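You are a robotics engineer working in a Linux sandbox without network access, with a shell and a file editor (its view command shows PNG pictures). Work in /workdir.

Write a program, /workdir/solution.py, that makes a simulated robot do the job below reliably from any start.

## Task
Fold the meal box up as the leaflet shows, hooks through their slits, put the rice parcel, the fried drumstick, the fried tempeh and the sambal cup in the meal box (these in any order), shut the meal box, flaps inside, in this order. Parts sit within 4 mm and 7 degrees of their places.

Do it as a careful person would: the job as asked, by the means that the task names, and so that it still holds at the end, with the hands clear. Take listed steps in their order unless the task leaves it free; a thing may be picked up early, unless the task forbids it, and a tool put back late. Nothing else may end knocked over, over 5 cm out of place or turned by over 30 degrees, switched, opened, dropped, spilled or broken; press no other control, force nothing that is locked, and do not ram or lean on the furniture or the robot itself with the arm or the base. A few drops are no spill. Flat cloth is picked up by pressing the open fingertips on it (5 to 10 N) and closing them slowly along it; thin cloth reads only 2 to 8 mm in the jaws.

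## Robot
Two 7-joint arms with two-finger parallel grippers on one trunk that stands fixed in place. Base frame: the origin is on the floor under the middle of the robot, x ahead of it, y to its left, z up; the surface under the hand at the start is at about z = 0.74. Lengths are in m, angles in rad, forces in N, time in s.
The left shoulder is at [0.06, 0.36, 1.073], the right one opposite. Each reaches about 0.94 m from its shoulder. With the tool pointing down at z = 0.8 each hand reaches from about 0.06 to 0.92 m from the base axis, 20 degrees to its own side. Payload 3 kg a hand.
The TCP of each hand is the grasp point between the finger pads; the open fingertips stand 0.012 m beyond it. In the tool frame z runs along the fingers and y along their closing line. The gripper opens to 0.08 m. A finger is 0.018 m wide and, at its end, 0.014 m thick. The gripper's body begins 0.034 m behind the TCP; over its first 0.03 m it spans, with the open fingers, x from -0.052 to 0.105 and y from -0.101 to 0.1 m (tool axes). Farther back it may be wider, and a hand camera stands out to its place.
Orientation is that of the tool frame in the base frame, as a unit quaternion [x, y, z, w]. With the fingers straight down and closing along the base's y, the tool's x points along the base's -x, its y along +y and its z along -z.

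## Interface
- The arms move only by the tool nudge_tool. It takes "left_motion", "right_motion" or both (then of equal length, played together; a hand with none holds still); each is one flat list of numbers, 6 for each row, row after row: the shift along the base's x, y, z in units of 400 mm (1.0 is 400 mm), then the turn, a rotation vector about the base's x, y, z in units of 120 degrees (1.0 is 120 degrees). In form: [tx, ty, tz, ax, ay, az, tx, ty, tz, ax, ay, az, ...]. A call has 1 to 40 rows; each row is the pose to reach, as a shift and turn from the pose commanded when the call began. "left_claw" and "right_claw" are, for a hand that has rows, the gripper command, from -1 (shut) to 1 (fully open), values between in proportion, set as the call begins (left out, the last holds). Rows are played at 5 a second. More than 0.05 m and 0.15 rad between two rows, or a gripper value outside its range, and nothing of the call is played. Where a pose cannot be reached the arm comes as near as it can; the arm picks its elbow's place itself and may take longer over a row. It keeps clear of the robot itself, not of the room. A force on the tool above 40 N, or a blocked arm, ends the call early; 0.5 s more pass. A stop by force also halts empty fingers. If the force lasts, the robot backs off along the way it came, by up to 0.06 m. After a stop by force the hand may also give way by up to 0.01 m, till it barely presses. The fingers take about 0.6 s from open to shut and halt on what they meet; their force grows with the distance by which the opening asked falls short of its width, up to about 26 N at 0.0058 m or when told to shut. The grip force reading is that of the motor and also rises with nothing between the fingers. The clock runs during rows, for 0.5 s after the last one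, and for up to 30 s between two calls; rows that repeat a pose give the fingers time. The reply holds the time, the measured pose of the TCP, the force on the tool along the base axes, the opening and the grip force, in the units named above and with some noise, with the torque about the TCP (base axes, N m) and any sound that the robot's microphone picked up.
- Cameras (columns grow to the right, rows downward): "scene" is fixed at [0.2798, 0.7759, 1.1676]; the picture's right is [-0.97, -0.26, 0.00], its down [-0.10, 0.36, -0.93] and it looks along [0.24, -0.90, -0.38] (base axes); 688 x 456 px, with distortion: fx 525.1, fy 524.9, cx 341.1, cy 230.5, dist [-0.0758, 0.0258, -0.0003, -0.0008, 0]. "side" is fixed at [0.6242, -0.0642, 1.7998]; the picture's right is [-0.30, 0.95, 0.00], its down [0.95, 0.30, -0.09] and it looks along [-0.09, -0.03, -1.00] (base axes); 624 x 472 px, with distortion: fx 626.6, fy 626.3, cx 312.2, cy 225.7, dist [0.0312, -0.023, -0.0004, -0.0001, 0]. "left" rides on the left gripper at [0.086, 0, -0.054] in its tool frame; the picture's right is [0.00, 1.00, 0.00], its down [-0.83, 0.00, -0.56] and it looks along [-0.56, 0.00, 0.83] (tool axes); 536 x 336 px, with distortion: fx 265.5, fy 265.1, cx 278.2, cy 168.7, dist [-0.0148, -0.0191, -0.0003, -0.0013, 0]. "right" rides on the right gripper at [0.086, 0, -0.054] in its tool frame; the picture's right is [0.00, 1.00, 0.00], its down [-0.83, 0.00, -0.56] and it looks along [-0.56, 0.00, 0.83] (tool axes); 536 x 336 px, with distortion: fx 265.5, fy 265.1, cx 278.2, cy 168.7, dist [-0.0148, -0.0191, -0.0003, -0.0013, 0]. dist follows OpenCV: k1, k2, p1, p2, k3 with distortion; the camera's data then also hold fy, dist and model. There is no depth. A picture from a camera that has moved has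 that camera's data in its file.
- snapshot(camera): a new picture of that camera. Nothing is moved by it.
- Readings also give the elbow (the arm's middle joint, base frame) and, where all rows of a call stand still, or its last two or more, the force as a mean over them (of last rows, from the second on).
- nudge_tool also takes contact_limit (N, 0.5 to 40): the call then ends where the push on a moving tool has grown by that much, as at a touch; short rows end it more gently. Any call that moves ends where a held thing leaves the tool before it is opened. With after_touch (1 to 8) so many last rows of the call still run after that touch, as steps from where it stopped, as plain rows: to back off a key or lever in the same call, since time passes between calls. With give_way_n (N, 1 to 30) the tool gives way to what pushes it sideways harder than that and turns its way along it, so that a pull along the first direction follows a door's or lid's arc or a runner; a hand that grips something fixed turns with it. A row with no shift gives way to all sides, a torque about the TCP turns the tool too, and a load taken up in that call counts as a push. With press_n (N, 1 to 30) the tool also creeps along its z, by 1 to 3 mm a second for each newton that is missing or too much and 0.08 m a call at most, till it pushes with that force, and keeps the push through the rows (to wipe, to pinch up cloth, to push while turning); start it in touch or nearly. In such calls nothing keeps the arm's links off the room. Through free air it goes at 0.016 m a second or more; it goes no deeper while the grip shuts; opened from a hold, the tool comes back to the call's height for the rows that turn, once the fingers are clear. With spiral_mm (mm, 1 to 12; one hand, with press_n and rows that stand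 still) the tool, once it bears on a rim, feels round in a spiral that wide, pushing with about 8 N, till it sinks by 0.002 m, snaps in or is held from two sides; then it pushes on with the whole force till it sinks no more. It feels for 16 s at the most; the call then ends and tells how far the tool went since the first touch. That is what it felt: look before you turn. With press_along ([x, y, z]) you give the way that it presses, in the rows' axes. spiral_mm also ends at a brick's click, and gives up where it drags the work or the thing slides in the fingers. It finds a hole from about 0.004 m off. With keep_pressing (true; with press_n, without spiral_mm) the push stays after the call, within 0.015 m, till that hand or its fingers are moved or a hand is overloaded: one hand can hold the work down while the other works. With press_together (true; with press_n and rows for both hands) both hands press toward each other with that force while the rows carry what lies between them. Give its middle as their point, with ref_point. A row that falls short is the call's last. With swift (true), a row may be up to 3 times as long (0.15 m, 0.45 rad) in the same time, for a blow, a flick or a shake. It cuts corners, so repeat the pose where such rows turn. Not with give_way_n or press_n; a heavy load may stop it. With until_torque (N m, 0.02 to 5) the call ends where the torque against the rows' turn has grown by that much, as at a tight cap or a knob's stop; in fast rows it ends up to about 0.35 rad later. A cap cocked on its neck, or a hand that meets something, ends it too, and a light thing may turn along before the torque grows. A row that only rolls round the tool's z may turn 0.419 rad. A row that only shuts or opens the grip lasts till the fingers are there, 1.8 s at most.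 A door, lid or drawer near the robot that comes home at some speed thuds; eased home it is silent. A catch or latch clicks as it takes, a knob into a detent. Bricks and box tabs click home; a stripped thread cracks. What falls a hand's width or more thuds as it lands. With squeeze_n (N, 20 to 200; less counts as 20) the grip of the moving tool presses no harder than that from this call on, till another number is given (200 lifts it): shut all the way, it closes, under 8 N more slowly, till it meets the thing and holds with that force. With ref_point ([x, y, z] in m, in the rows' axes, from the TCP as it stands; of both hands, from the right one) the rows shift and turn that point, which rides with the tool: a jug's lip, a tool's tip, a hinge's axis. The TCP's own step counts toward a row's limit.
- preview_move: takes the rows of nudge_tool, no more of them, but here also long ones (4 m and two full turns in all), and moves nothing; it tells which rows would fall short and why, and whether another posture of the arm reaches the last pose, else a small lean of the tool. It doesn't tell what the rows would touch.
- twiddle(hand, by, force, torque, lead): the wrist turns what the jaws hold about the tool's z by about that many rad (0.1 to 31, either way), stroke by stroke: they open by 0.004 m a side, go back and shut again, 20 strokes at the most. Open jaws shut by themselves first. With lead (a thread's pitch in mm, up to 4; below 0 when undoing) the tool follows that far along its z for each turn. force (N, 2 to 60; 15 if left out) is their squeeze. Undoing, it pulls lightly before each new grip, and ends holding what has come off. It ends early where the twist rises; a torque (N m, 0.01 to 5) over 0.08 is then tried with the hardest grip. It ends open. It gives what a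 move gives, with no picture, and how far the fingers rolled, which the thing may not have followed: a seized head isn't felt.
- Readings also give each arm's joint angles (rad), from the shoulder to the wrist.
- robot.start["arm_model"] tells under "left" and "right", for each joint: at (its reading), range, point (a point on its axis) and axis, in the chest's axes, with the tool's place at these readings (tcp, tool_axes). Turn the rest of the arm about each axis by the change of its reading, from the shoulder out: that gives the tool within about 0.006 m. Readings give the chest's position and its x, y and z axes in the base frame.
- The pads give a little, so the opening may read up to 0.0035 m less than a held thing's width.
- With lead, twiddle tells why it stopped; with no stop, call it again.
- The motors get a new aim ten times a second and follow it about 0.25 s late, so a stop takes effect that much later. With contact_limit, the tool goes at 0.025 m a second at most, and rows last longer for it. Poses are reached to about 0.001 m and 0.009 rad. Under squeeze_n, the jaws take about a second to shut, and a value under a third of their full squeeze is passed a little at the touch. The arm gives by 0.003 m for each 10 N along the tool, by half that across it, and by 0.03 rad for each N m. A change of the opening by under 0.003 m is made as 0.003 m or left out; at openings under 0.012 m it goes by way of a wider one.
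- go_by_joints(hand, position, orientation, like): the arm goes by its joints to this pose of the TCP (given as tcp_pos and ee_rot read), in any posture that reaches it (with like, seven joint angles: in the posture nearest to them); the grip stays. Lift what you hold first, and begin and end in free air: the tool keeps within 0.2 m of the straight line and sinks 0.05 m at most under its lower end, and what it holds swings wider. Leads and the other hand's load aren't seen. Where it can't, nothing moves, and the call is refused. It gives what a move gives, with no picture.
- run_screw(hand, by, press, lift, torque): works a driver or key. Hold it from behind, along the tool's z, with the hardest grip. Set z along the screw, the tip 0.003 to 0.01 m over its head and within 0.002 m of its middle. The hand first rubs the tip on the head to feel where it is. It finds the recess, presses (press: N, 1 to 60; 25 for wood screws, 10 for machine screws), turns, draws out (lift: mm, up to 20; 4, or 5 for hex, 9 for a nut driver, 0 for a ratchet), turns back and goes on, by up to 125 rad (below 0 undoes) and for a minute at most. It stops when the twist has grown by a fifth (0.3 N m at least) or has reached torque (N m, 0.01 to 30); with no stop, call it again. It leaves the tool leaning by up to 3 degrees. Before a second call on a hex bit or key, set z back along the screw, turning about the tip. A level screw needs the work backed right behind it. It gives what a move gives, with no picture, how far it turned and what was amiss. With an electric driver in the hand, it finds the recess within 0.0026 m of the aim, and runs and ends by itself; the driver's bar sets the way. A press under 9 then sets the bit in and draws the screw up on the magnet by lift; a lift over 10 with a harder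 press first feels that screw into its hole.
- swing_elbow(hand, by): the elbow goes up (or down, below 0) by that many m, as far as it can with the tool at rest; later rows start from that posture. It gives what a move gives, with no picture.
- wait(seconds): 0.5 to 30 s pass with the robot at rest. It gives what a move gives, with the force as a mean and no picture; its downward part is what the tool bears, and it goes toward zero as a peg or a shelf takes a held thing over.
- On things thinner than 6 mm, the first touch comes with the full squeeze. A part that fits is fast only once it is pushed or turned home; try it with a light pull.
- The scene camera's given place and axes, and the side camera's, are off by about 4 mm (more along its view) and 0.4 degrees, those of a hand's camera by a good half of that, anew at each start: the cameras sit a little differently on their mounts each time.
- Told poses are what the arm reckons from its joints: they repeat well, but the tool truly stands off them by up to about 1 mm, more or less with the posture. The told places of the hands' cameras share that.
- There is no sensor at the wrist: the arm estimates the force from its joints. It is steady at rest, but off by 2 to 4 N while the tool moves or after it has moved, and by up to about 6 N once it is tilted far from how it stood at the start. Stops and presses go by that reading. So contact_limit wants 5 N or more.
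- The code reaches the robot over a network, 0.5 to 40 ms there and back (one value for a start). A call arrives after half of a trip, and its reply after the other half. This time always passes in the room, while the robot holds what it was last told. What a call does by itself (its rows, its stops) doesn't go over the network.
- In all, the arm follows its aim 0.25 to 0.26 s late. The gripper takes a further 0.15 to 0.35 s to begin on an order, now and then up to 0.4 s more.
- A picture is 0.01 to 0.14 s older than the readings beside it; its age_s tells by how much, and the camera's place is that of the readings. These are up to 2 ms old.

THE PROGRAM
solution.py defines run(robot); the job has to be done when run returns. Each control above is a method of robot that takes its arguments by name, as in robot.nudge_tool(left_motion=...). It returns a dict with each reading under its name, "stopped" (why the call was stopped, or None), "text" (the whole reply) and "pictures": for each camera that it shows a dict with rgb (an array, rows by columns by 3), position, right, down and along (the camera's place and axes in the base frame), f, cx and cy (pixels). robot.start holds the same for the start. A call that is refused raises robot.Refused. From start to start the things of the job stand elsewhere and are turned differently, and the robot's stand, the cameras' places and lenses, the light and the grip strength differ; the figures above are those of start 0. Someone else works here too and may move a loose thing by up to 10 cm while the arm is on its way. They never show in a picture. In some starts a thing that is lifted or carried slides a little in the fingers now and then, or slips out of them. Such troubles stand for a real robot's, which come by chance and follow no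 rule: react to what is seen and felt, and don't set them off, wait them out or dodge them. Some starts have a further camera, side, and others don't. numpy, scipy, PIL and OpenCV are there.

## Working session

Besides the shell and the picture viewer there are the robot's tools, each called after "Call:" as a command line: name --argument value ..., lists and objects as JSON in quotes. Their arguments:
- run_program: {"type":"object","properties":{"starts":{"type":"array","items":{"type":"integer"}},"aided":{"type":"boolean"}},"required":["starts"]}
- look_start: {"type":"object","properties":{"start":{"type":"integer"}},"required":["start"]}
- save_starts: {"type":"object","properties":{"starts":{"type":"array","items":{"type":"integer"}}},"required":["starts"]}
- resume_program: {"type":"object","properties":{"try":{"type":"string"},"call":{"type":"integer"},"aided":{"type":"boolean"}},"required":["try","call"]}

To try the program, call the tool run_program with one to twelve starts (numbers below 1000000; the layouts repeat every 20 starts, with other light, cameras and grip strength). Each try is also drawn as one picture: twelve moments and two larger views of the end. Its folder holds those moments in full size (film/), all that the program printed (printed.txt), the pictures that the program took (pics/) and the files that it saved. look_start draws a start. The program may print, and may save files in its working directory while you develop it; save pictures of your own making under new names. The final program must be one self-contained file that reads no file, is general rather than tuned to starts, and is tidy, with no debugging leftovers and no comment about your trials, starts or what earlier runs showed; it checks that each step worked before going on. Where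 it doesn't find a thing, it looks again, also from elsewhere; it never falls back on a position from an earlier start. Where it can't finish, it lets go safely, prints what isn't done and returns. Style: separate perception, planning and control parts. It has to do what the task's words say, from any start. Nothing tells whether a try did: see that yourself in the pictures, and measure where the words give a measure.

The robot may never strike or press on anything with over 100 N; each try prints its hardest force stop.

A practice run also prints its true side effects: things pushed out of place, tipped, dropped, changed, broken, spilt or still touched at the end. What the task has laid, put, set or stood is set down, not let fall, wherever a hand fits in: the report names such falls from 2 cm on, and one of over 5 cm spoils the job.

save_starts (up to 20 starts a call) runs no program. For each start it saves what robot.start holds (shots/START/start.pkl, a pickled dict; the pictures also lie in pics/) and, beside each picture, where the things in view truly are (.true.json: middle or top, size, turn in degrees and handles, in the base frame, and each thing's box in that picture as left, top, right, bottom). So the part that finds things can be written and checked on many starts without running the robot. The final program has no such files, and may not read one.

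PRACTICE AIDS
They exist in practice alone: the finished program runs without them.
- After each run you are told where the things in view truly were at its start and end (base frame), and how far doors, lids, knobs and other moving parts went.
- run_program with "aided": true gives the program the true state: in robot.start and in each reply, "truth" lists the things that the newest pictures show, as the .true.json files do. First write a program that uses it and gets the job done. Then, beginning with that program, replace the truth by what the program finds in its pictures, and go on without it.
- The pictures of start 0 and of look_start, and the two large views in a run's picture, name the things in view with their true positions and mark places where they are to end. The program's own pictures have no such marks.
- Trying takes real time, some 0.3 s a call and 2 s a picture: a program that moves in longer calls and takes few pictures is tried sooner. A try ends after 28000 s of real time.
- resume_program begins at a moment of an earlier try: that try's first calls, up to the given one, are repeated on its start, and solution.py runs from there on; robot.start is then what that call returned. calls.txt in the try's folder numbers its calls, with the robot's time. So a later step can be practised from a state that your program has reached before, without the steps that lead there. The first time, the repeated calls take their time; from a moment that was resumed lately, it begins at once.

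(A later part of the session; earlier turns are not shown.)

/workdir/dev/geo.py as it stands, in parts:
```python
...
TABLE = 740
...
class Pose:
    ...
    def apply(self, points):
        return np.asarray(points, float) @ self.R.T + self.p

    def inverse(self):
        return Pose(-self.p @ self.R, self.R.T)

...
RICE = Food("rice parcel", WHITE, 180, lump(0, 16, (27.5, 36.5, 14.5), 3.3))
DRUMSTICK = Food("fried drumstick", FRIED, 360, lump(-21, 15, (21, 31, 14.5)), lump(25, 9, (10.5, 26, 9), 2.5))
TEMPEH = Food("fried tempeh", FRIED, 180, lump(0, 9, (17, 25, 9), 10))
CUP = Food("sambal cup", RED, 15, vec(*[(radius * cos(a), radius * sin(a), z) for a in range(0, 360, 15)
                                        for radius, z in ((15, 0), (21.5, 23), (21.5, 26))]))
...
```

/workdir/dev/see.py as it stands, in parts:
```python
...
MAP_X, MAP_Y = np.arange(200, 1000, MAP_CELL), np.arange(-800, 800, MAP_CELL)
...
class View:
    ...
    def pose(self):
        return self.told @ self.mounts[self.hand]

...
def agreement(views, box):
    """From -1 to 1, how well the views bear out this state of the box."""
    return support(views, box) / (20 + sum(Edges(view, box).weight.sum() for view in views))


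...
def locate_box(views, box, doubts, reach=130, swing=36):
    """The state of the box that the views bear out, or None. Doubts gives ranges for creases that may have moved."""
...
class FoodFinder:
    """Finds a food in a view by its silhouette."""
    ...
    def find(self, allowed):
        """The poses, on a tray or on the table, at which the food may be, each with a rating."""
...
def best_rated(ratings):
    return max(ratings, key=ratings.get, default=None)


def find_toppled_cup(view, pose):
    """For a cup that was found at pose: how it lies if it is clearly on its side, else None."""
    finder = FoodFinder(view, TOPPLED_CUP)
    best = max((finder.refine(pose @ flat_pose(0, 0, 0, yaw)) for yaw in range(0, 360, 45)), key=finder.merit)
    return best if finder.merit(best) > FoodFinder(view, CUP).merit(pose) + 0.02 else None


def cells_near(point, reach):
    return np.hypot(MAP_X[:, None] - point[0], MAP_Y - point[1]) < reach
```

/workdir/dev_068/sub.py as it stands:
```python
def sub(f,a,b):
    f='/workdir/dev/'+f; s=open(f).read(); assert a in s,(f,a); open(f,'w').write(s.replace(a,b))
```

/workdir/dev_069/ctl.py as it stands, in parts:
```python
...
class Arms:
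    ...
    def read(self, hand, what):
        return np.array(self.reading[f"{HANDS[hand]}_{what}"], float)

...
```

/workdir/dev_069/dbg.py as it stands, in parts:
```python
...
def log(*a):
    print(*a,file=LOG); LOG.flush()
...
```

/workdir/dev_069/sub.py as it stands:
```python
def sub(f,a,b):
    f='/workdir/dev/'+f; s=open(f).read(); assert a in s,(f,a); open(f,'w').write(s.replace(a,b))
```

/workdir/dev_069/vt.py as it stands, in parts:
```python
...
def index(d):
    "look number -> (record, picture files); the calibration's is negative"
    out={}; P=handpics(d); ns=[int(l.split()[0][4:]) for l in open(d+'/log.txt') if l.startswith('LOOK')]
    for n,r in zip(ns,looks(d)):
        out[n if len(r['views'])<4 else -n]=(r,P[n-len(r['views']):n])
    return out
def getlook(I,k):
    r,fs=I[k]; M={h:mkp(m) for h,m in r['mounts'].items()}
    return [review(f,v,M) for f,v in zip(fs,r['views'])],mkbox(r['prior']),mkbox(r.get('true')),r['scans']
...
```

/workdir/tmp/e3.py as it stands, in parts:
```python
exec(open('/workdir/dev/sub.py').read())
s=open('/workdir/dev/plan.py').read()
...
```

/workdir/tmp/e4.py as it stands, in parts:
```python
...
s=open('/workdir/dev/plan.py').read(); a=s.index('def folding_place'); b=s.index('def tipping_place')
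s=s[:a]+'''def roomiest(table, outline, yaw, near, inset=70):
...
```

```bash
cd /workdir; cat dev/see.py
```

```text
# ======================================================================================
# Perception
# ======================================================================================

MAP_CELL = 2
MAP_X, MAP_Y = np.arange(200, 1000, MAP_CELL), np.arange(-800, 800, MAP_CELL)
LIGHT, NAVY, ORANGE, BACKGROUND = range(4)
DIRECTIONS = 8


def block(xs, ys, heights):
    """The corners of a block in the tool frame, with its heights taken from the fingertips."""
    return [(x, y, TIP - height) for x in xs for y in ys for height in heights]


def hand_blocks(gap, whole):
    """Convex pieces that cover the fingers, or the whole hand."""
    fingers = [block((-11, 11), (s * gap / 2 - 2 * s, s * (gap / 2 + 16)), (-1,))
               + block((-12, 12), (s * gap / 2 - 2 * s, s * (gap / 2 + 30)), (36, 46)) for s in (1, -1)]
    body = [block((-32, 32), (-103, 103), (45, 115)), block((-55, 110), (-18, 18), (56, 100)),
            block((-60, 60), (-60, 60), (110, 270))]
    return fingers + body if whole else fingers


class View:
    """A hand camera's picture, freed of distortion, and which of its pixels the robot leaves clear."""

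    def __init__(self, hand, picture, mounts, robot_parts, arm_offset):
        self.hand, self.mounts = hand, mounts
        axes = np.column_stack([picture[axis] for axis in ("right", "down", "along")])
        self.told = Pose(1000 * vec(*picture["position"]) + arm_offset, Rotation.from_matrix(axes).as_matrix())
        self.lens = vec((picture["f"], 0, picture["cx"]), (0, picture.get("fy", picture["f"]), picture["cy"]),
                        (0, 0, 1))
        rgb = np.asarray(picture["rgb"], np.float32)
        maps = cv2.initUndistortRectifyMap(self.lens, vec(*picture.get("dist", [0] * 5)), None, self.lens,
                                           rgb.shape[1::-1], cv2.CV_32F)
        self.rgb = cv2.GaussianBlur(cv2.remap(rgb, *maps, cv2.INTER_LINEAR), (0, 0), 0.6)
        clear = cv2.remap(np.ones(rgb.shape[:2], np.uint8), *maps, cv2.INTER_NEAREST)
        for part in robot_parts:
            clear[self.silhouette([part]) > 0] = 0
        self.clear = cv2.erode(clear, np.ones((7, 7)), borderValue=0)

    @property
    def pose(self):
        return self.told @ self.mounts[self.hand]

    def project(self, points):
        seen = self.pose.inverse().apply(points) @ self.lens.T
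        return seen[..., :2] / np.maximum(seen[..., 2:], 5)

    def rays(self, pixels):
        return np.insert(pixels, 2, 1, axis=-1) @ np.linalg.inv(self.lens).T @ self.pose.R.T

    def on_level(self, pixels, z):
        rays = self.rays(pixels)
        return self.pose.p + rays * (z - self.pose.p[2]) / np.minimum(rays[..., 2:], -1e-3)

    def silhouette(self, convex_parts):
        image = np.zeros(self.rgb.shape[:2], np.uint8)
        for part in convex_parts:
            hull = cv2.convexHull(np.round(16 * self.project(part)).astype(np.int32))
            cv2.fillConvexPoly(image, hull, 1, shift=4)
        return image

    def as_map(self, image, level=TABLE):
        """An image of this view laid out on the table, with rows along MAP_X and columns along MAP_Y."""
        cells = np.column_stack([(0, MAP_CELL, 0), (MAP_CELL, 0, 0), vec(MAP_X[0], MAP_Y[0], level) - self.pose.p])
        to_picture = self.lens @ self.pose.R.T @ cells
        laid = cv2.warpPerspective(image, to_picture, (len(MAP_Y), len(MAP_X)),
                                   flags=cv2.INTER_LINEAR | cv2.WARP_INVERSE_MAP)
        rows, columns = np.ogrid[:len(MAP_X), :len(MAP_Y)]
        laid[to_picture[2, 0] * columns + to_picture[2, 1] * rows + to_picture[2, 2] < 5] = 0
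        return laid

    @cached_property
    def edge_maps(self):
        """For each direction, how much each cell of the table's map speaks for an edge near it, or against."""
        plan = cv2.GaussianBlur(self.as_map(self.rgb), (0, 0), 1)
        slope_x, slope_y = np.gradient(plan, axis=(0, 1))
        usual = np.sqrt(cv2.blur(np.sum(slope_x ** 2 + slope_y ** 2, axis=2), (11, 11)) + 2)
        clear, maps = self.as_map(self.clear), []
        for angle in np.arange(DIRECTIONS) * 180 / DIRECTIONS:
            across = np.linalg.norm(slope_x * float(cos(angle)) + slope_y * float(sin(angle)), axis=2)
            along = np.linalg.norm(slope_y * float(cos(angle)) - slope_x * float(sin(angle)), axis=2)
            sharp = cv2.dilate(np.clip((across - along) / (0.5 + usual), 0, 1), np.ones((3, 3)))
            maps.append(np.pad((cv2.blur(sharp, (3, 3)) - 0.25) * clear, 1))
        return maps

    @cached_property
    def colours(self):
        """Hue, saturation and value, with the grey of the table and the robot taken as neutral."""
        smooth = cv2.GaussianBlur(self.rgb, (0, 0), 0.8)
        grey = (smooth.min(axis=2) > 0.7 * smooth.max(axis=2)) & (smooth.min(axis=2) > 40)
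        cast = np.median(smooth[grey] / smooth[grey].mean(axis=1, keepdims=True), axis=0) if grey.any() else 1
        return cv2.split(cv2.cvtColor(smooth / cast / 255, cv2.COLOR_RGB2HSV))

    def coloured(self, hues, saturation):
        hue, strength, value = self.colours
        return ((hue - hues[0]) % 360 < hues[1] - hues[0]) & (strength > saturation) & (value > 0.08) & (self.clear > 0)


def read_at(image, pixels):
    flat = np.clip(pixels, -9, 9999).astype(np.float32).reshape(len(pixels), -1, 2)
    return cv2.remap(image, flat, None, cv2.INTER_LINEAR).reshape(pixels.shape[:-1] + image.shape[2:])


def trace_blank():
    """Points round all panels and slits, as rows of panel number, x, y and outward direction; and a chart of
    the flat blank that tells the panel at each square millimetre."""
    points, chart = [], np.full((600, 600), len(PANELS), np.uint8)
    for number, panel in enumerate(PANELS.values()):
        for loop, sense in [(panel.outline, 1)] + [(slit, -1) for slit in panel.slits]:
            cv2.fillPoly(chart, [np.round(loop[:, ::-1] + 300).astype(np.int32)], number if sense > 0 else len(PANELS))
            for a, b in zip(loop, np.roll(loop, -1, axis=0)):
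                length = np.linalg.norm(b - a)
                normal = vec(b[1] - a[1], a[0] - b[0]) / length
                normal *= sense * np.sign(normal @ (a - loop.mean(axis=0)))
                count = int(length // 3.5)
                points += [(number, *(a + (b - a) * (k + 0.5) / count), *normal) for k in range(count)]
    return np.array(points), chart


RIM, CHART = trace_blank()


class Box:
    """Where the box is believed to be, and how far each crease is believed to be folded."""

    def __init__(self, frame, angles):
        self.frame, self.angles = frame, angles

    def moved(self, x=0, y=0, yaw=0):
        return Box(flat_pose(self.frame.p[0] + x, self.frame.p[1] + y, TABLE, self.frame.yaw + yaw), self.angles)

    def folded(self, angles):
        return Box(self.frame, {**self.angles, **angles})

    @cached_property
    def placements(self):
        poses = [self.frame @ pose for pose in panel_poses(self.angles).values()]
        return np.array([pose.R for pose in poses]), np.array([pose.p for pose in poses])

    def place(self, panels, flat_points):
        turns, shifts = self.placements
        return np.einsum("nij,nj->ni", turns[panels], flat_points) + shifts[panels]

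    def seen_from(self, point):
        """A point in each panel's own frame."""
        turns, shifts = self.placements
        return np.einsum("pi,pij->pj", point - shifts, turns)

    def first_hit(self, origin, rays):
        """The number of the panel that each ray meets first; one past the last panel for none."""
        eyes, rays = self.seen_from(origin)[:, None], rays @ self.placements[0]
        reach = (CARD / 2 - eyes[..., 2]) / (rays[..., 2] + 1e-9)
        cells = np.clip(np.round(eyes + reach[..., None] * rays) + 300, 0, 599).astype(int)
        hit = (CHART[cells[..., 0], cells[..., 1]] == np.arange(len(PANELS))[:, None]) & (reach > 0)
        return np.where(hit.any(axis=0), np.where(hit, reach, np.inf).argmin(axis=0), len(PANELS))


class Edges:
    """The points of the box's edges at which a view should show a change of colour."""

    def __init__(self, view, box, whole=False):
        panel = RIM[:, 0].astype(int)
        eyes = box.seen_from(view.pose.p)
        outside = [ORANGE if name == "lid" else NAVY for name in PANELS]
        colour = np.append(np.where(eyes[:, 2] > CARD / 2, LIGHT, outside), BACKGROUND)
        cut_shows = np.sum((eyes[panel, :2] - RIM[:, 1:3]) * RIM[:, 3:], axis=1) > 0
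        flat = np.column_stack([RIM[:, 1:3], CARD * ((colour[panel] == LIGHT) | (colour[panel] == NAVY) & cut_shows)])
        out = np.insert(RIM[:, 3:], 2, 0, axis=1)
        point = box.place(panel, flat)
        pixel = view.project(point)
        along = view.project(box.place(panel, flat + np.cross(out, (0, 0, 1)))) - pixel
        size = np.linalg.norm(along, axis=1) + 1e-9
        along /= size[:, None]
        normal = along[:, ::-1] * (1, -1)
        normal *= np.sign(np.sum(normal * (view.project(box.place(panel, flat + out)) - pixel), axis=1))[:, None]
        within, beyond = (box.first_hit(view.pose.p, view.rays(pixel + k * normal)) for k in (-2, 2))
        keep = (within == panel) & (colour[beyond] != colour[panel])
        if not whole:
            keep &= read_at(view.clear, pixel) > 0
        self.view, self.panel, self.flat, self.point = view, panel[keep], flat[keep], point[keep]
        self.pixel, self.along, self.normal = pixel[keep], along[keep], normal[keep]
        self.weight = np.minimum(size[keep], 1)
        self.brightens = ((colour[panel] == NAVY) * 1.0 - (colour[beyond] == NAVY))[keep]

    def contrast(self, offsets):
        """How strongly the colour changes so many pixels out from each point; 1 is a faint edge."""
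        if not len(self.pixel):
            return np.zeros((0, len(offsets)))
        centres = (self.pixel[:, None, None] + offsets[:, None, None] * self.normal[:, None, None]
                   + vec(-1.5, 0, 1.5)[:, None] * self.along[:, None, None])
        inner, outer = (read_at(self.view.rgb, centres + k * self.normal[:, None, None]).mean(axis=2) for k in (-1, 1))
        return np.where(self.brightens[:, None] == 0, np.linalg.norm(outer - inner, axis=2) / 10,
                        np.maximum(self.brightens[:, None] * (outer - inner)[..., 0], 0) / 14)

    def support(self):
        """From -1 to 1 for each point, as the picture belies or bears out an edge there."""
        strength = self.contrast(vec(-0.7, 0, 0.7)).max(axis=1) ** 2
        return self.weight * (strength - 1) / (strength + 1)

    def match(self, reach):
        """How far out from each point the picture's edge lies, and how much that can be trusted."""
        offsets = np.arange(-reach - 1, reach + 1.1, 0.5)
        contrast = ndimage.gaussian_filter1d(self.contrast(offsets), 1, axis=1)
        before, at, after = contrast[:, :-2], contrast[:, 1:-1], contrast[:, 2:]
        merit = at * (at > before) * (at >= after) / (1 + (offsets[1:-1] / reach) ** 2)
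        best = np.arange(len(merit)), merit.argmax(axis=1)
        fine = 0.25 * (after - before)[best] / np.maximum((2 * at - before - after)[best], 1e-6)
        trust = self.weight * (merit[best] > 0) * at[best] ** 2 / (at[best] ** 2 + 2)
        return offsets[1:-1][best[1]] + np.clip(fine, -0.5, 0.5), trust

    def shift(self, box, mount=Pose()):
        """How far the points move outward in the picture for another state of the box or the camera's mount."""
        camera = self.view.pose
        points = (camera @ (camera @ mount).inverse()).apply(box.place(self.panel, self.flat))
        return np.sum((self.view.project(points) - self.pixel) * self.normal, axis=1)


def support(views, box):
    return sum(Edges(view, box).support().sum() for view in views)


def agreement(views, box):
    """From -1 to 1, how well the views bear out this state of the box."""
    return support(views, box) / (20 + sum(Edges(view, box).weight.sum() for view in views))


def search_box(views, box, reach, swing):
    """The best rough place for the box, within reach and swing of where it is believed to be."""
    shifts, found = steps(-reach, reach, 4), []
    for yaw in steps(-swing, swing, 3):
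        votes = np.zeros((len(shifts), len(shifts)))
        for view in views:
            edges = Edges(view, box.moved(yaw=yaw), whole=True)
            spots = view.on_level(edges.pixel, TABLE)
            runs = view.on_level(edges.pixel + edges.along, TABLE) - spots
            directions = np.round((heading(runs.T) + 90) * DIRECTIONS / 180).astype(int) % DIRECTIONS
            gains = (view.pose.p[2] - TABLE) / np.maximum(view.pose.p[2] - edges.point[:, 2], 1)
            for spot, direction, gain in list(zip(spots, directions, gains))[::3]:
                if gain < 1.6:
                    rows, columns = (np.clip((spot[k] + gain * shifts - axis[0]) / MAP_CELL + 1.5, 0, len(axis) + 1)
                                     .astype(int) for k, axis in enumerate((MAP_X, MAP_Y)))
                    votes += view.edge_maps[direction][rows][:, columns]
        row, column = np.unravel_index(votes.argmax(), votes.shape)
        found.append((votes.max(), shifts[row], shifts[column], yaw))
    return box.moved(*max(found)[1:])


def scan_crease(views, box, name, low, high):
    """The box with the one crease at the angle that the views bear out best; in doubt, the believed one."""
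    def merit(angle):
        return support(views, box.folded({name: angle})) - min(abs(angle - box.angles[name]) / 15, 1)
    return box.folded({name: max([box.angles[name], *steps(low, high, 140 / PANELS[name].length)], key=merit)})


def small_motion(values):
    return Pose(values[:3], Rotation.from_rotvec(np.radians(values[3:])).as_matrix())


def fit_box(views, box, creases=(), mounts=None):
    """Fit the box's place and the named creases to the edges in the views; with mounts, correct these too."""
    count = 3 + len(creases)
    hands = list(mounts or ())
    doubt = vec(10, 10, 5, *[4] * len(creases), *[2, 2, 3, 0.2, 0.2, 0.2] * len(hands))
    total = np.zeros(len(doubt))

    def changed(step):
        turned = {name: box.angles[name] + by for name, by in zip(creases, step[3:])}
        return box.moved(*step[:3]).folded(turned), dict(zip(hands, map(small_motion, step[count:].reshape(-1, 6))))

    for reach in [8] * bool(mounts) + [5, 3, 2, 1.5]:
        edges = [Edges(view, box) for view in views]
        offset, trust = np.hstack([each.match(reach) for each in edges])
        slopes = np.column_stack([np.hstack([each.shift(trial, moves.get(each.view.hand, Pose())) for each in edges])
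                                  for trial, moves in map(changed, 0.01 * np.eye(len(doubt)))]) / 0.01
        step = np.zeros(len(doubt))
        for _ in range(8):
            weighted = slopes.T * trust / (1 + ((offset - slopes @ step) / (0.4 * reach)) ** 2)
            step = np.linalg.solve(weighted @ slopes + np.diag(doubt ** -2), weighted @ offset - total / doubt ** 2)
        total += step
        box, moves = changed(step)
        for hand, move in moves.items():
            mounts[hand] = mounts[hand] @ move
    return box


def calibrate_camera(views, box, mounts):
    """Correct a camera's mount by its views of the flat blank; returns the blank as it sees it, if they agree."""
    before, box = dict(mounts), box.folded({"lid": 0})
    for _ in range(3):
        box = fit_box(views, box, mounts=mounts)
    if min(agreement([view], box) for view in views) > 0.2:
        return box
    mounts.update(before)
    return None


def locate_box(views, box, doubts, reach=130, swing=36):
    """The state of the box that the views bear out, or None. Doubts gives ranges for creases that may have moved."""
    def refined(guess):
        for name, (low, high) in doubts.items():
            guess = scan_crease(views, guess, name, low, high)
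        return fit_box(views, guess, list({"lid": None, **doubts}))

    found = [refined(fit_box(views, box))]
    if agreement(views, found[0]) < 0.55:
        found.append(refined(fit_box(views, search_box(views, box, reach, swing))))
    best = max(found, key=lambda each: support(views, each))
    return best if agreement(views, best) > 0.2 else None


class Table:
    """The table's front edge, and the room on it that the trays and the leaflet leave."""

    FREE_DEPTH = 315

    def __init__(self, views):
        self.edge = self.find_edge(views)
        taken = sum(view.as_map(np.uint8(view.coloured(*colour))) for view in views for colour in (YELLOW, PINK)) > 0
        taken = ndimage.binary_opening(taken, iterations=2)
        taken[MAP_X > (self.edge or 0) + self.FREE_DEPTH] = True
        self.room = MAP_CELL * (ndimage.distance_transform_edt(~taken) - ndimage.distance_transform_edt(taken))

    @staticmethod
    def find_edge(views):
        """Of the lines that run right across in front of the robot, the farthest; the others are on the floor."""
        lines, seen = 0, 0
        for view in views:
            plan = cv2.GaussianBlur(view.as_map(np.log(view.rgb + 10)), (0, 0), sigmaX=4, sigmaY=0.7)
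            slope = np.linalg.norm(np.gradient(plan, axis=0), axis=2)
            usual = cv2.blur(slope, (1, 15))
            clear = (view.as_map(view.clear) > 0) & (np.abs(MAP_Y) < 450)
            lines = lines | ndimage.maximum_filter1d((slope > 1.7 * usual + 0.004) & clear, 3, axis=0)
            seen = seen | clear
        share = lines.sum(axis=1) / np.maximum(seen.sum(axis=1), 200) * (MAP_X < 600)
        rows = np.flatnonzero((share > 0.55) & (share == ndimage.maximum_filter1d(share, 9)))
        trace_edge(share)  #DEV
        return MAP_X[rows[-1]] if len(rows) else None

    def room_at(self, points):
        return read_at(self.room, (points[..., ::-1] - (MAP_Y[0], MAP_X[0])) / MAP_CELL)


def correlation(inner, outer, squares, share):
    """How well a likeness image tells a shape, which takes up a share of an area, from the rest of the area."""
    mean = share * inner + (1 - share) * outer
    return (inner - outer) * np.sqrt(share * (1 - share) / (np.maximum(squares - mean ** 2, 0) + 0.001))


class FoodFinder:
    """Finds a food in a view by its silhouette."""

    def __init__(self, view, food):
        self.view, self.food = view, food
        if food.colour:
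            self.likeness = ndimage.binary_fill_holes(view.coloured(*food.colour)).astype(np.float32)
        else:
            self.likeness = 0.4 * np.log(view.colours[2] + 0.05) - (view.coloured(*PINK) | view.coloured(*RED))
        self.trays = view.coloured(*YELLOW) | view.coloured(*PINK)
        if food is TEMPEH:
            self.blot_out(FoodFinder(view, DRUMSTICK))

    def blot_out(self, rival):
        """Take a larger food of the same colour out of the likeness."""
        for pose in map(rival.refine, rival.candidates(True)):
            if rival.merit(pose) > 0.7:
                self.likeness[sum(rival.surround(pose)) > 0] = 0

    def surround(self, pose):
        """The food's silhouette, and a band round it."""
        shape = self.view.silhouette([pose.apply(part) for part in self.food.parts])
        margin = max(2, round(5 * self.view.lens[0, 0] / np.linalg.norm(pose.p - self.view.pose.p)))
        grown = cv2.dilate(shape, cv2.getStructuringElement(cv2.MORPH_ELLIPSE, (2 * margin + 1,) * 2))
        return shape & self.view.clear, (grown - shape) & self.view.clear

    def merit(self, pose):
        shape, band = self.surround(pose)
        inner, outer = cv2.countNonZero(shape), cv2.countNonZero(band)
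        if min(inner, outer) < 60:
            return 0
        mean, spread = cv2.meanStdDev(self.likeness, mask=shape | band)
        return correlation(cv2.mean(self.likeness, shape)[0], cv2.mean(self.likeness, band)[0],
                           (mean ** 2 + spread ** 2).item(), inner / (inner + outer))

    def refine(self, pose):
        merit = self.merit(pose)
        moves = np.vstack([np.eye(3), -np.eye(3)]) * (1, 1, 1.5 * (self.food is not CUP))
        for size in (4, 4, 2, 2, 2, 1, 1, 1, 0.5, 0.5):
            for x, y, yaw in size * moves:
                trial = pose @ flat_pose(x, y, 0, yaw)
                merit, pose = max((merit, pose), (self.merit(trial), trial), key=lambda each: each[0])
        return pose

    def candidates(self, allowed):
        """The likeliest rough poses on the allowed cells of the map."""
        level = TABLE + TRAY_FLOOR + self.food.height / 2
        plan = self.view.as_map(self.likeness, level)
        allowed = allowed & (cv2.erode(self.view.as_map(self.view.clear, level), np.ones((19, 19))) > 0)
        yaws, merits = np.arange(0, self.food.period, 15), []
        for yaw in yaws:
            shape = np.zeros((61, 61), np.float32)
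            for part in self.food.parts:
                cells = (part @ turn("z", yaw).T)[:, 1::-1] / MAP_CELL + 30.5
                cv2.fillConvexPoly(shape, cv2.convexHull(cells.astype(np.int32)), 1)
            whole = cv2.dilate(shape, cv2.getStructuringElement(cv2.MORPH_ELLIPSE, (9, 9)))
            means = [cv2.filter2D(image, -1, kernel / kernel.sum())
                     for image, kernel in ((plan, shape), (plan, whole - shape), (plan ** 2, whole))]
            merits.append(correlation(*means, shape.sum() / whole.sum()) * allowed)
        best, turned = np.max(merits, axis=0), yaws[np.argmax(merits, axis=0)]
        peaks = np.argwhere((best == ndimage.maximum_filter(best, 15)) & (best > 0.3))
        return [flat_pose(MAP_X[row], MAP_Y[column], TABLE + TRAY_FLOOR, turned[row, column])
                for row, column in sorted(peaks, key=lambda cell: -best[tuple(cell)])[:4]]

    def on_tray(self, pose):
        return cv2.mean(np.uint8(self.trays), self.surround(pose)[1])[0] > 0.25

    def find(self, allowed):
        """The poses, on a tray or on the table, at which the food may be, each with a rating."""
        poses = [pose if self.on_tray(pose) else self.refine(pose.shifted(z=-TRAY_FLOOR))
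                 for pose in map(self.refine, self.candidates(allowed))]
        trace_food(self, poses)  #DEV
        ratings = {pose: self.merit(pose) + 0.2 * self.on_tray(pose) for pose in poses if self.merit(pose) > 0.55}
        return FoodFinder(self.view, TOPPLED_CUP).find(allowed) if self.food is CUP and not ratings else ratings


def best_rated(ratings):
    return max(ratings, key=ratings.get, default=None)


def find_toppled_cup(view, pose):
    """For a cup that was found at pose: how it lies if it is clearly on its side, else None."""
    finder = FoodFinder(view, TOPPLED_CUP)
    best = max((finder.refine(pose @ flat_pose(0, 0, 0, yaw)) for yaw in range(0, 360, 45)), key=finder.merit)
    return best if finder.merit(best) > FoodFinder(view, CUP).merit(pose) + 0.02 else None


def cells_near(point, reach):
    return np.hypot(MAP_X[:, None] - point[0], MAP_Y - point[1]) < reach
```

```bash
cd /workdir; cat dev/vt.py; for d in runs/069*; do echo $d; grep -B4 -E "stock.*al cup" $d/log.txt | cut -c1-60 | head -4; done
```

```text
import time,pickle
for f in('geo','see','plan','util'): exec(compile(open(f'/workdir/dev/{f}.py').read(),f'/workdir/dev/{f}.py','exec'))
np.set_printoptions(precision=1,suppress=True,linewidth=200)
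CAM=Pose((86,0,-54),np.column_stack([(0,1,0),(-.829,0,-.559),(-.559,0,.829)]))
FLAT={n:0 for n in PANELS}
def mkview(p,hand,mounts,gap=80):
    told=Pose(1000*np.array(p['position']),np.column_stack([p[a] for a in('right','down','along')])); tcp=told@CAM.inverse()
    return View(hand,p,mounts,[tcp.apply(b) for b in hand_blocks(gap,False)],0)
def draw(v,box,s=2,crop=True):
    im=cv2.resize(np.clip(v.rgb*(0.6+0.6*v.clear[...,None]),0,255).astype('u1'),None,fx=s,fy=s,interpolation=cv2.INTER_CUBIC); e=Edges(v,box)
    for p,k in zip(e.pixel,e.support()): cv2.circle(im,tuple(np.round(((p+.5)*s-.5)*16).astype(int).tolist()),14,(0,255,0) if k>0 else (255,0,0),-1,cv2.LINE_AA,4)
    if crop and len(e.pixel):
        lo=np.maximum(0,(e.pixel.min(0)-25)*s).astype(int); hi=((e.pixel.max(0)+25)*s).astype(int); im=im[lo[1]:hi[1],lo[0]:hi[0]]
    return im
mkp=lambda t:Pose(t[0],np.array(t[1]))
def runpics(d): return {tuple(np.round(json.load(open(f))['position'],3)):f[:-5]+'.png' for f in glob.glob(d+'/pics/*t.json') if 'true' not in f}
def handpics(d): return [f for f in sorted(glob.glob(d+'/pics/*t.png'),key=lambda f:int(os.path.basename(f).split('_')[0])) if not os.path.basename(f).startswith('000')]
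def review(f,v,M):
    parts=[mkp(p).apply(b) for h,(p,g) in v['arms'].items() for b in hand_blocks(g,h!=v['hand'])]
    p=load(f); assert np.abs(p['position']-v['pos']).max()<1e-3,(f,v['t']); return View(v['hand'],p,M,parts,np.array(v.get('off',0)))
def looks(d): return [eval(l) for l in open(d+'/looks.txt')]
def mkbox(b): return b and Box(flat_pose(*b[0],b[1]),b[2])
trace_edge=trace_food=lambda *a:None
def index(d):
    "look number -> (record, picture files); the calibration's is negative"
    out={}; P=handpics(d); ns=[int(l.split()[0][4:]) for l in open(d+'/log.txt') if l.startswith('LOOK')]
    for n,r in zip(ns,looks(d)):
        out[n if len(r['views'])<4 else -n]=(r,P[n-len(r['views']):n])
    return out
def getlook(I,k):
    r,fs=I[k]; M={h:mkp(m) for h,m in r['mounts'].items()}
    return [review(f,v,M) for f,v in zip(fs,r['views'])],mkbox(r['prior']),mkbox(r.get('true')),r['scans']
def recal(I):
    k=[k for k in I if k<0][0]; V,B,T,S=getlook(I,k); M=V[0].mounts
    for h in M: M[h]=Pose()
    for _ in range(2): B=fit_box(V,B,mounts=M)
    return V,B,T,M
runs/069_start221
  food85 parcel
  food85 tempeh
  food85 mstick
  food85 al cup
runs/069_start225
  food92 parcel
  food92 tempeh
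  food92 mstick
  food92 al cup
runs/069_start226
  food97 parcel
  food97 tempeh
  food97 mstick
  food97 al cup
runs/069_start229
  food85 parcel
  food85 tempeh
  food85 mstick
  food85 al cup
runs/069_start230
  food86 parcel
  food86 tempeh
  food86 mstick
  food86 al cup
runs/069_start231
  food99 parcel
  food99 tempeh
  food99 mstick
  food99 al cup
runs/069_start234
  food88 parcel
  food88 tempeh
  food88 mstick
  food88 al cup
runs/069_start235
  food89 parcel
  food89 tempeh
  food89 mstick
  food89 al cup
runs/069_start236
  food88 parcel
  food88 tempeh
  food88 mstick
  food88 al cup
runs/069_start237
  food87 parcel
  food87 tempeh
  food87 mstick
  food87 al cup
runs/069_start238
  food90 parcel
  food90 tempeh
  food90 mstick
  food90 al cup
runs/069_start255
  food91 parcel
  food91 tempeh
  food91 mstick
  food91 al cup
```

```bash
cd /workdir; cat > tmp/q1.py <<'E'
exec(open('dev/vt.py').read())
I=index('runs/069_start221')
print([k for k in I if k>70])
ims=[]
for k in (79,85):
    if k not in I: k=k-1
    V,B,T,S=getlook(I,k)
    print(k,[v.hand for v in V], V[0].pose.p)
    for v in V: ims.append(np.clip(v.rgb*(0.5+0.5*v.clear[...,None]),0,255).astype('u1'))
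from PIL import Image
Image.fromarray(np.vstack([np.hstack(ims[:2]),np.hstack(ims[2:])])).save('tmp/q1.png')
E
python3 tmp/q1.py; grep -B12 -E "stock.*al cup" runs/069_start221/log.txt | cut -c1-150
```

```text
[71, 74, 76, 78, 80, 83, 85, 87, 89, 91, 93, 95, 97, 99, 101]
78 [1, -1] [378.4   8.2 999.2]
85 [-1, 1] [381.4   7.2 995.5]
  food80 al cup err[-0.7 -2.1  0. ] -6 0.85t
  food81 al cup err[-0.2 -2.1  0. ] -6 0.98t
  food82 al cup err[-0.3 -1.6  0. ] -6 0.91t
grasp 38.5 42.0 14.3
LOOK83 723.7 l [443.5   5.3] -90.2 a0.37 err[-3.3  0.5] -0.2 
spot [  8. -31.  26.] -5 held err[-0.4 -1.8 -0.4] -6
down 0.0 gap 42.0 728.7 r[-0.1 -0.2  0. ] F[-2. -1.  2.] | [ 3. -0.  1.] 0 t0 
LOOK85 734.6 rl [443.8   5.3] -90.1 a0.41 err[-3.3  0.8] -0.1 
  food85 parcel
  food85 tempeh
  food85 mstick
  food85 al cup
  stock parcel [49. 17.] -178 err[-2.4 -0.1 -1. ] 1 t0; tempeh [ 1. 30.] -179 err[ 0.8 -2.  -1. ] 1 t0; mstick [-53.   7.] -15 err[-2.2 -0.1 -1. ] -1 
```

View /workdir/tmp/q1.png

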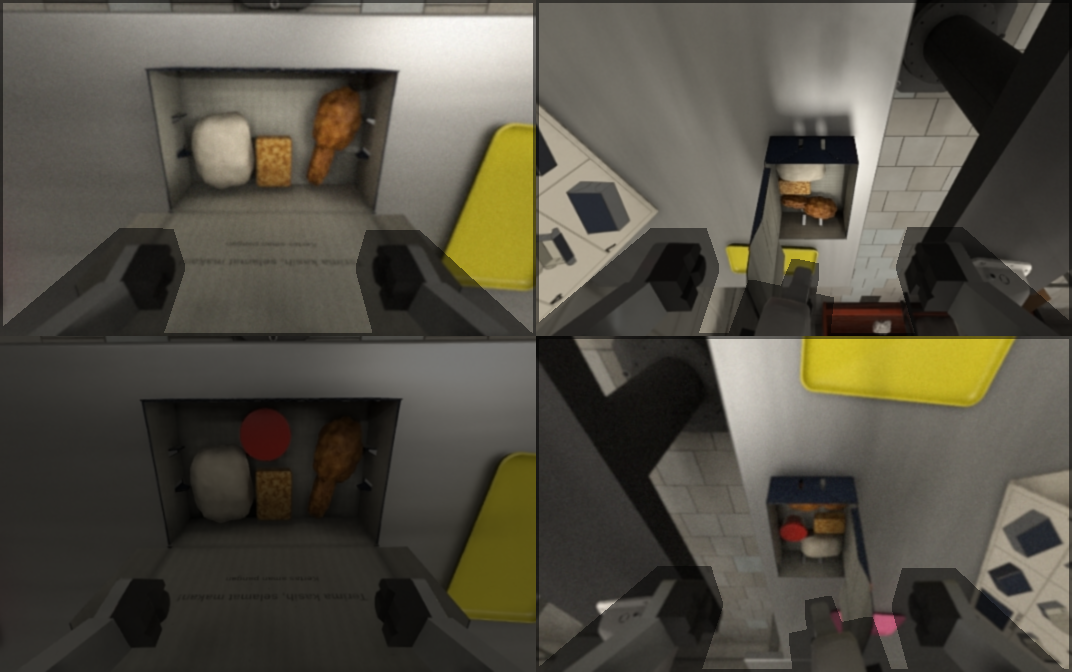

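```bash
cd /workdir; cp -r dev dev_073; cat > tmp/q2.py <<'E'
import sys
exec(open('dev/vt.py').read())
for d in sys.argv[1:]:
    I=index(d); out=[]
    for k in I:
        V,B,T,S=getlook(I,k)
        out+=[f"{k}{'rl'[v.hand>0]}:{v.clear.mean():.2f}" for v in V if v.clear.mean()<0.6]
    print(d[-3:],*out)
E
python3 tmp/q2.py runs/069_start221 runs/069_start225 runs/069_start231
python3 - <<'E'
exec(open('dev/sub.py').read())
sub('see.py','''        seen = self.pose.inverse().apply(points) @ self.lens.T
        return seen[..., :2] / np.maximum(seen[..., 2:], 5)''','''        seen = np.maximum(self.pose.inverse().apply(points), (-np.inf, -np.inf, 5)) @ self.lens.T
        return seen[..., :2] / seen[..., 2:]''')
E
python3 tmp/q2.py runs/069_start221 runs/069_start225 runs/069_start231
```

```text
221 54r:0.00 56r:0.00 58r:0.00 85r:0.00
225 57r:0.00 59r:0.00 61r:0.00 92r:0.00
231 68r:0.00 70r:0.00 72r:0.00 99r:0.00
221
225
231
```

```bash
cd /workdir; grep -E "^LOOK(5[2-9]) |^==" runs/069_start221/log.txt | sed -n 14,26p | cut -c1-170; cat > tmp/q3.py <<'E'
import sys
exec(open('dev/vt.py').read())
from multiprocessing import Pool
def job(d):
    I=index(d); out=[d[-3:]]
    L=open(d+'/log.txt').read().split('\n')
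    last=[i for i,l in enumerate(L) if l.startswith('  stock') and 'al cup' in l][-1]
    k=int(L[last-1].split()[0][4:])
    V,B,T,S=getlook(I,k); b=locate_box(V,B,{}); frame=b.frame
    out.append(f"err{T.frame.inverse().apply(frame.p)[:2]} a{agreement(V,b):.2f}")
    cells = frame.inverse().apply(np.stack(np.broadcast_arrays(MAP_X[:, None], MAP_Y, TABLE), axis=-1))
    inside = (np.abs(cells[..., 0]) < 76) & (np.abs(cells[..., 1]) < 46)
    for food,p in ((RICE,(49,17,0)),(TEMPEH,(1,30,0)),(DRUMSTICK,(-53,7,0)),(CUP,(8,-31,0))):
        r=FoodFinder(V[0],food).find(inside&cells_near(frame.apply(p),20)); s=best_rated(r)
        out.append(f"{food.name[-6:]} {frame.inverse().apply(s.p)[:2].round()} {r[s]:.2f}" if s else 'NONE')
    out.append(f"toppled {bool(s and find_toppled_cup(V[0],s))}")
    return ' '.join(out)
with Pool(6) as p: print('\n'.join(p.map(job,sorted(glob.glob('runs/069*')))))
E
OMP_NUM_THREADS=1 python3 tmp/q3.py; nproc
```

```text
== 13 hook in the four corners 317.7
== 13 hook in the four corners 357.2
== 13 hook in the four corners 380.0
== 13 hook in the four corners 415.4
== 14 square the left wall 430.6
== 15 square the right wall 443.3
== 16 turn the box round 456.3
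== 17 put the rice parcel in the box 484.4
LOOK52 516.0 l [443.2   5.4] -90.3 a0.49 err[-3.4  0.2] -0.3 
LOOK54 527.3 rl [443.4   5.5] -90.2 a0.49 err[-3.5  0.4] -0.2 
LOOK56 539.1 rl [443.4   5.5] -90.2 a0.50 err[-3.5  0.4] -0.2 
LOOK58 550.6 rl [443.4   5.6] -90.2 a0.53 err[-3.6  0.4] -0.2 
== 18 put the fried tempeh in the box 550.6
221 err[-2.3 -0.9] a0.47 parcel [50. 16.] 0.74 tempeh [ 1. 30.] 0.90 mstick [-53.   7.] 0.90 al cup [  7. -30.] 0.86 toppled False
225 err[-0.8 -1.2] a0.42 parcel [51. 20.] 0.75 tempeh [ 2. 30.] 0.89 mstick [-53.   5.] 0.91 al cup [  9. -31.] 0.86 toppled False
226 err[ 0.3 -1.2] a0.60 parcel [52. 20.] 0.76 tempeh [ 3. 32.] 0.92 mstick [-50.   9.] 0.92 al cup [ 11. -31.] 0.89 toppled False
229 err[-0.3 -0.6] a0.49 parcel [46. 19.] 0.67 tempeh [-3. 31.] 0.93 mstick [-51.   4.] 0.89 al cup [  9. -29.] 0.88 toppled False
230 err[-0.5 -1. ] a0.55 parcel [51. 19.] 0.76 tempeh [ 0. 31.] 0.88 mstick [-51.   7.] 0.90 al cup [ 10. -30.] 0.87 toppled False
231 err[-1. -1.] a0.54 parcel [51. 17.] 0.77 tempeh [ 1. 30.] 0.94 mstick [-52.   8.] 0.90 al cup [  7. -30.] 0.89 toppled False
234 err[ 0.2 -1. ] a0.56 parcel [50. 17.] 0.71 tempeh [ 3. 30.] 0.87 mstick [-51.   4.] 0.90 al cup [  6. -31.] 0.83 toppled False
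235 err[-1.1 -0.2] a0.41 parcel [52. 16.] 0.74 tempeh [ 4. 29.] 0.86 mstick [-49.   8.] 0.91 al cup [  9. -31.] 0.84 toppled False
236 err[ 0.3 -1.1] a0.48 parcel [50. 18.] 0.73 tempeh [ 3. 30.] 0.89 mstick [-49.   4.] 0.91 al cup [  9. -31.] 0.86 toppled False
237 err[ 1.4 -0.6] a0.34 parcel [51. 19.] 0.74 tempeh [ 3. 29.] 0.91 mstick [-50.   6.] 0.89 al cup [  9. -31.] 0.86 toppled False
238 err[0.7 0.1] a0.41 parcel [51. 19.] 0.77 tempeh [ 1. 29.] 0.89 mstick [-51.   5.] 0.90 al cup [ 10. -32.] 0.88 toppled False
255 err[-1.2  0.4] a0.61 parcel [52. 17.] 0.74 tempeh [ 3. 31.] 0.89 mstick [-51.   7.] 0.91 al cup [ 11. -30.] 0.89 toppled False
2
```

```bash
cd /workdir; python3 dev/mk.py && python3 dev/fake.py 10 | tail -3
```

```text
The meal box is folded, filled and shut.
calls 297 pics 106 time 672.5
```

Call:
run_program --starts '[272,273,274,275,276,277,278,279,283,284,290,291]' --aided true

```text
start 272: the program ran to its end; ended at 820 s after 506 calls; force stops 0; side effects: none; picture: runs/074_start272/film.png
truly, at the start (base frame, m): meal box middle [0.687, 0.057, 0.741], turned 103.0 degrees; rice parcel middle [0.524, -0.214, 0.76], turned 4.0 degrees; meal box inside top [0.687, 0.057, 0.741], turned 103.0 degrees; fried drumstick middle [0.688, 0.405, 0.759], turned -34.0 degrees; fried tempeh middle [0.643, 0.325, 0.753], turned -48.0 degrees; sambal cup middle [0.537, -0.308, 0.757], turned 8.0 degrees; meal box back right hook middle [0.583, 0.172, 0.741], turned to 0.0 degrees (shut 90.0, open 0.0); meal box back right corner tab middle [0.579, 0.144, 0.741], turned to 0.0 degrees (shut 90.0, open 0.0); meal box right lid wing middle [0.497, 0.112, 0.741], turned to 0.0 degrees (shut 90.0, open 0.0); pink tray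 middle [0.53, -0.254, 0.746], turned 8.0 degrees; meal box left lid wing middle [0.539, -0.074, 0.741], turned to 0.0 degrees (shut 90.0, open 0.0); meal box right wall middle [0.661, 0.171, 0.741], turned to 0.0 degrees (shut 90.0, open 0.0); meal box back left hook middle [0.642, -0.092, 0.741], turned to 0.0 degrees (shut 90.0, open 0.0); meal box back left corner tab middle [0.627, -0.068, 0.741], turned to 0.0 degrees (shut 90.0, open 0.0); meal box lid middle [0.518, 0.019, 0.741], turned to -0.0 degrees (shut 90.0, open 0.0); meal box back wall middle [0.602, 0.038, 0.741], turned to -0.0 degrees (shut 90.0, open 0.0)
truly, at the end (base frame, m): meal box middle [0.545, 0.052, 0.741], turned -94.0 degrees; meal box left lid wing middle [0.553, 0.137, 0.788], turned to 92.5 degrees (shut 90.0, open 0.0); meal box right lid wing middle [0.541, -0.033, 0.788], turned to 92.1 degrees (shut 90.0, open 0.0); meal box left wall middle [0.551, 0.141, 0.77], turned to 89.6 degrees (shut 90.0, open 0.0); meal box right wall middle [0.539, -0.036, 0.77], turned to 89.6 degrees (shut 90.0, open 0.0); meal box back left corner tab middle [0.591, 0.14, 0.768], turned to 89.7 degrees (shut 90.0, open 0.0); meal box front right corner tab middle [0.499, -0.035, 0.768], turned to 89.7 degrees (shut 90.0, open 0.0); meal box front left corner tab middle [0.511, 0.145, 0.768], turned to 89.6 degrees (shut 90.0, open 0.0); meal box back right corner tab middle [0.579, -0.04, 0.768], turned to 89.7 degrees (shut 90.0, open 0.0); meal box back left hook middle [0.57, 0.136, 0.759], turned to 90.3 degrees (shut 90.0, open 0.0); meal box lid middle [0.547, 0.052, 0.798], turned to 90.6 degrees (shut 90.0, open 0.0); meal box tuck flap middle [0.489, 0.056, 0.785], turned to 86.4 degrees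 (shut 90.0, open 0.0); meal box back wall middle [0.604, 0.048, 0.769], turned to 89.3 degrees (shut 90.0, open 0.0); pink tray middle [0.53, -0.254, 0.746], turned 8.0 degrees; meal box front wall middle [0.487, 0.056, 0.769], turned to 88.6 degrees (shut 90.0, open 0.0); yellow tray middle [0.683, 0.377, 0.746], turned -42.0 degrees
truly, parts that move: meal box back right hook turns from 90 (shut) to 0 (open) degrees: 0 at the start, -0.2 to 172 on the way, 89.8 at the end; meal box back right corner tab turns from 90 (shut) to 0 (open) degrees: 0 at the start, -0.2 to 124.1 on the way, 89.7 at the end; meal box right lid wing turns from 90 (shut) to 0 (open) degrees: 0 at the start, 0 to 172 on the way, 92.1 at the end; meal box left lid wing turns from 90 (shut) to 0 (open) degrees: 0 at the start, -2.2 to 172 on the way, 92.5 at the end; meal box right wall turns from 90 (shut) to 0 (open) degrees: 0 at the start, 0 to 168.4 on the way, 89.6 at the end; meal box back left hook turns from 90 (shut) to 0 (open) degrees: 0 at the start, -0.1 to 172 on the way, 90.3 at the end; meal box back left corner tab turns from 90 (shut) to 0 (open) degrees: 0 at the start, -0.2 to 127.2 on the way, 89.7 at the end; meal box lid turns from 90 (shut) to 0 (open) degrees: -0 at the start, -5.2 to 90.6 on the way, 90.6 at the end
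The meal box is folded, filled and shut.

start 273: the program ran to its end; ended at 916 s after 536 calls; force stops 0; side effects: none; picture: runs/074_start273/film.png
truly, at the start (base frame, m): meal box middle [0.528, -0.153, 0.741], turned -51.0 degrees; rice parcel middle [0.61, -0.501, 0.76], turned -70.0 degrees; meal box inside top [0.528, -0.153, 0.741], turned -51.0 degrees; fried drumstick middle [0.555, 0.211, 0.759], turned 8.0 degrees; fried tempeh middle [0.574, 0.122, 0.753], turned -6.0 degrees; sambal cup middle [0.523, -0.539, 0.757], turned -66.0 degrees; meal box front right corner tab middle [0.53, -0.292, 0.741], turned to 0.0 degrees (shut 90.0, open 0.0); meal box front right hook middle [0.554, -0.306, 0.741], turned to 0.0 degrees (shut 90.0, open 0.0); meal box front wall middle [0.461, -0.208, 0.741], turned to -0.0 degrees (shut 90.0, open 0.0); meal box right wall middle [0.602, -0.244, 0.741], turned to 0.0 degrees (shut 90.0, open 0.0); meal box front left corner tab middle [0.393, -0.123, 0.741], turned to 0.0 degrees (shut 90.0, open 0.0); meal box back left hook middle [0.501, 0.0, 0.741], turned to 0.0 degrees (shut 90.0, open 0.0); pink tray middle [0.573, -0.517, 0.746], turned -66.0 degrees; meal box front left hook middle [0.383, -0.097, 0.741], turned to 0.0 degrees (shut 90.0, open 0.0); meal box back left corner tab middle [0.525, -0.015, 0.741], turned to 0.0 degrees (shut 90.0, open 0.0); meal box left lid wing middle [0.601, 0.03, 0.741], turned to 0.0 degrees (shut 90.0, open 0.0)
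truly, at the end (base frame, m): meal box middle [0.498, -0.118, 0.741], turned -89.0 degrees; meal box right lid wing middle [0.501, -0.204, 0.79], turned to 92.7 degrees (shut 90.0, open 0.0); meal box left lid wing middle [0.499, -0.033, 0.79], turned to 92.7 degrees (shut 90.0, open 0.0); meal box right wall middle [0.499, -0.207, 0.77], turned to 89.6 degrees (shut 90.0, open 0.0); meal box left wall middle [0.497, -0.03, 0.77], turned to 89.8 degrees (shut 90.0, open 0.0); meal box back left corner tab middle [0.537, -0.028, 0.768], turned to 89.7 degrees (shut 90.0, open 0.0); meal box back right corner tab middle [0.539, -0.208, 0.768], turned to 89.6 degrees (shut 90.0, open 0.0); meal box front right corner tab middle [0.459, -0.209, 0.768], turned to 89.6 degrees (shut 90.0, open 0.0); meal box front left corner tab middle [0.457, -0.028, 0.768], turned to 89.6 degrees (shut 90.0, open 0.0); meal box lid middle [0.5, -0.118, 0.8], turned to 89.7 degrees (shut 90.0, open 0.0); meal box tuck flap middle [0.442, -0.119, 0.788], turned to 86.2 degrees (shut 90.0, open 0.0); meal box back wall middle [0.557, -0.118, 0.769], turned to 88.7 degrees (shut 90.0, open 0.0); meal box front wall middle [0.439, -0.119, 0.769], turned to 88.6 degrees (shut 90.0, open 0.0); yellow tray middle [0.569, 0.187, 0.746], turned 0.0 degrees; pink tray middle [0.573, -0.517, 0.746], turned -66.0 degrees
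truly, parts that move: meal box front right corner tab turns from 90 (shut) to 0 (open) degrees: 0 at the start, -0.1 to 90.6 on the way, 89.6 at the end; meal box front right hook turns from 90 (shut) to 0 (open) degrees: 0 at the start, -0.3 to 172 on the way, 89 at the end; meal box front wall turns from 90 (shut) to 0 (open) degrees: -0 at the start, -0 to 90.2 on the way, 88.6 at the end; meal box right wall turns from 90 (shut) to 0 (open) degrees: 0 at the start, 0 to 167 on the way, 89.6 at the end; meal box front left corner tab turns from 90 (shut) to 0 (open) degrees: 0 at the start, -0.1 to 90.6 on the way, 89.6 at the end; meal box back left hook turns from 90 (shut) to 0 (open) degrees: 0 at the start, -0.1 to 172 on the way, 89.5 at the end; meal box front left hook turns from 90 (shut) to 0 (open) degrees: 0 at the start, -0.1 to 172 on the way, 89.4 at the end; meal box back left corner tab turns from 90 (shut) to 0 (open) degrees: 0 at the start, -0.1 to 123.6 on the way, 89.7 at the end
Setback in carrying the sambal cup: something is in its way
The meal box is folded, filled and shut.

start 274: the program ran to its end; ended at 1085 s after 644 calls; force stops 0; side effects: none; picture: runs/074_start274/film.png
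truly, at the start (base frame, m): meal box middle [0.523, -0.043, 0.741], turned -129.0 degrees; rice parcel middle [0.665, -0.368, 0.76], turned -56.0 degrees; meal box inside top [0.523, -0.043, 0.741], turned -129.0 degrees; fried drumstick middle [0.559, 0.288, 0.759], turned 57.0 degrees; fried tempeh middle [0.64, 0.245, 0.753], turned 43.0 degrees; sambal cup middle [0.591, -0.427, 0.757], turned -52.0 degrees; meal box left wall middle [0.597, 0.048, 0.741], turned to 0.0 degrees (shut 90.0, open 0.0); meal box front left hook middle [0.549, 0.11, 0.741], turned to 0.0 degrees (shut 90.0, open 0.0); meal box back left hook middle [0.667, 0.013, 0.741], turned to 0.0 degrees (shut 90.0, open 0.0); meal box front left corner tab middle [0.526, 0.095, 0.741], turned to 0.0 degrees (shut 90.0, open 0.0); meal box back right hook middle [0.496, -0.196, 0.741], turned to 0.0 degrees (shut 90.0, open 0.0); meal box back left corner tab middle [0.658, -0.013, 0.741], turned to 0.0 degrees (shut 90.0, open 0.0); meal box back right corner tab middle [0.52, -0.181, 0.741], turned to 0.0 degrees (shut 90.0, open 0.0); yellow tray middle [0.587, 0.284, 0.746], turned 49.0 degrees; meal box right lid wing middle [0.596, -0.226, 0.741], turned to 0.0 degrees (shut 90.0, open 0.0); meal box right wall middle [0.448, -0.134, 0.741], turned to 0.0 degrees (shut 90.0, open 0.0)
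truly, at the end (base frame, m): meal box middle [0.491, -0.009, 0.741], turned -95.0 degrees; meal box right lid wing middle [0.486, -0.094, 0.789], turned to 93.0 degrees (shut 90.0, open 0.0); meal box left lid wing middle [0.5, 0.076, 0.789], turned to 93.5 degrees (shut 90.0, open 0.0); meal box right wall middle [0.483, -0.097, 0.77], turned to 89.6 degrees (shut 90.0, open 0.0); meal box left wall middle [0.498, 0.079, 0.77], turned to 89.7 degrees (shut 90.0, open 0.0); meal box back right corner tab middle [0.523, -0.102, 0.768], turned to 89.6 degrees (shut 90.0, open 0.0); meal box back left corner tab middle [0.538, 0.078, 0.768], turned to 89.6 degrees (shut 90.0, open 0.0); meal box front right corner tab middle [0.444, -0.096, 0.768], turned to 89.5 degrees (shut 90.0, open 0.0); meal box front left corner tab middle [0.459, 0.084, 0.768], turned to 89.6 degrees (shut 90.0, open 0.0); meal box back right hook middle [0.502, -0.096, 0.759], turned to 90.0 degrees (shut 90.0, open 0.0); meal box lid middle [0.493, -0.009, 0.799], turned to 90.3 degrees (shut 90.0, open 0.0); meal box tuck flap middle [0.435, -0.004, 0.786], turned to 87.0 degrees (shut 90.0, open 0.0); meal box back wall middle [0.549, -0.014, 0.769], turned to 89.0 degrees (shut 90.0, open 0.0); meal box front wall middle [0.432, -0.004, 0.769], turned to 89.4 degrees (shut 90.0, open 0.0); yellow tray middle [0.587, 0.284, 0.746], turned 49.0 degrees; pink tray middle [0.634, -0.393, 0.746], turned -52.0 degrees
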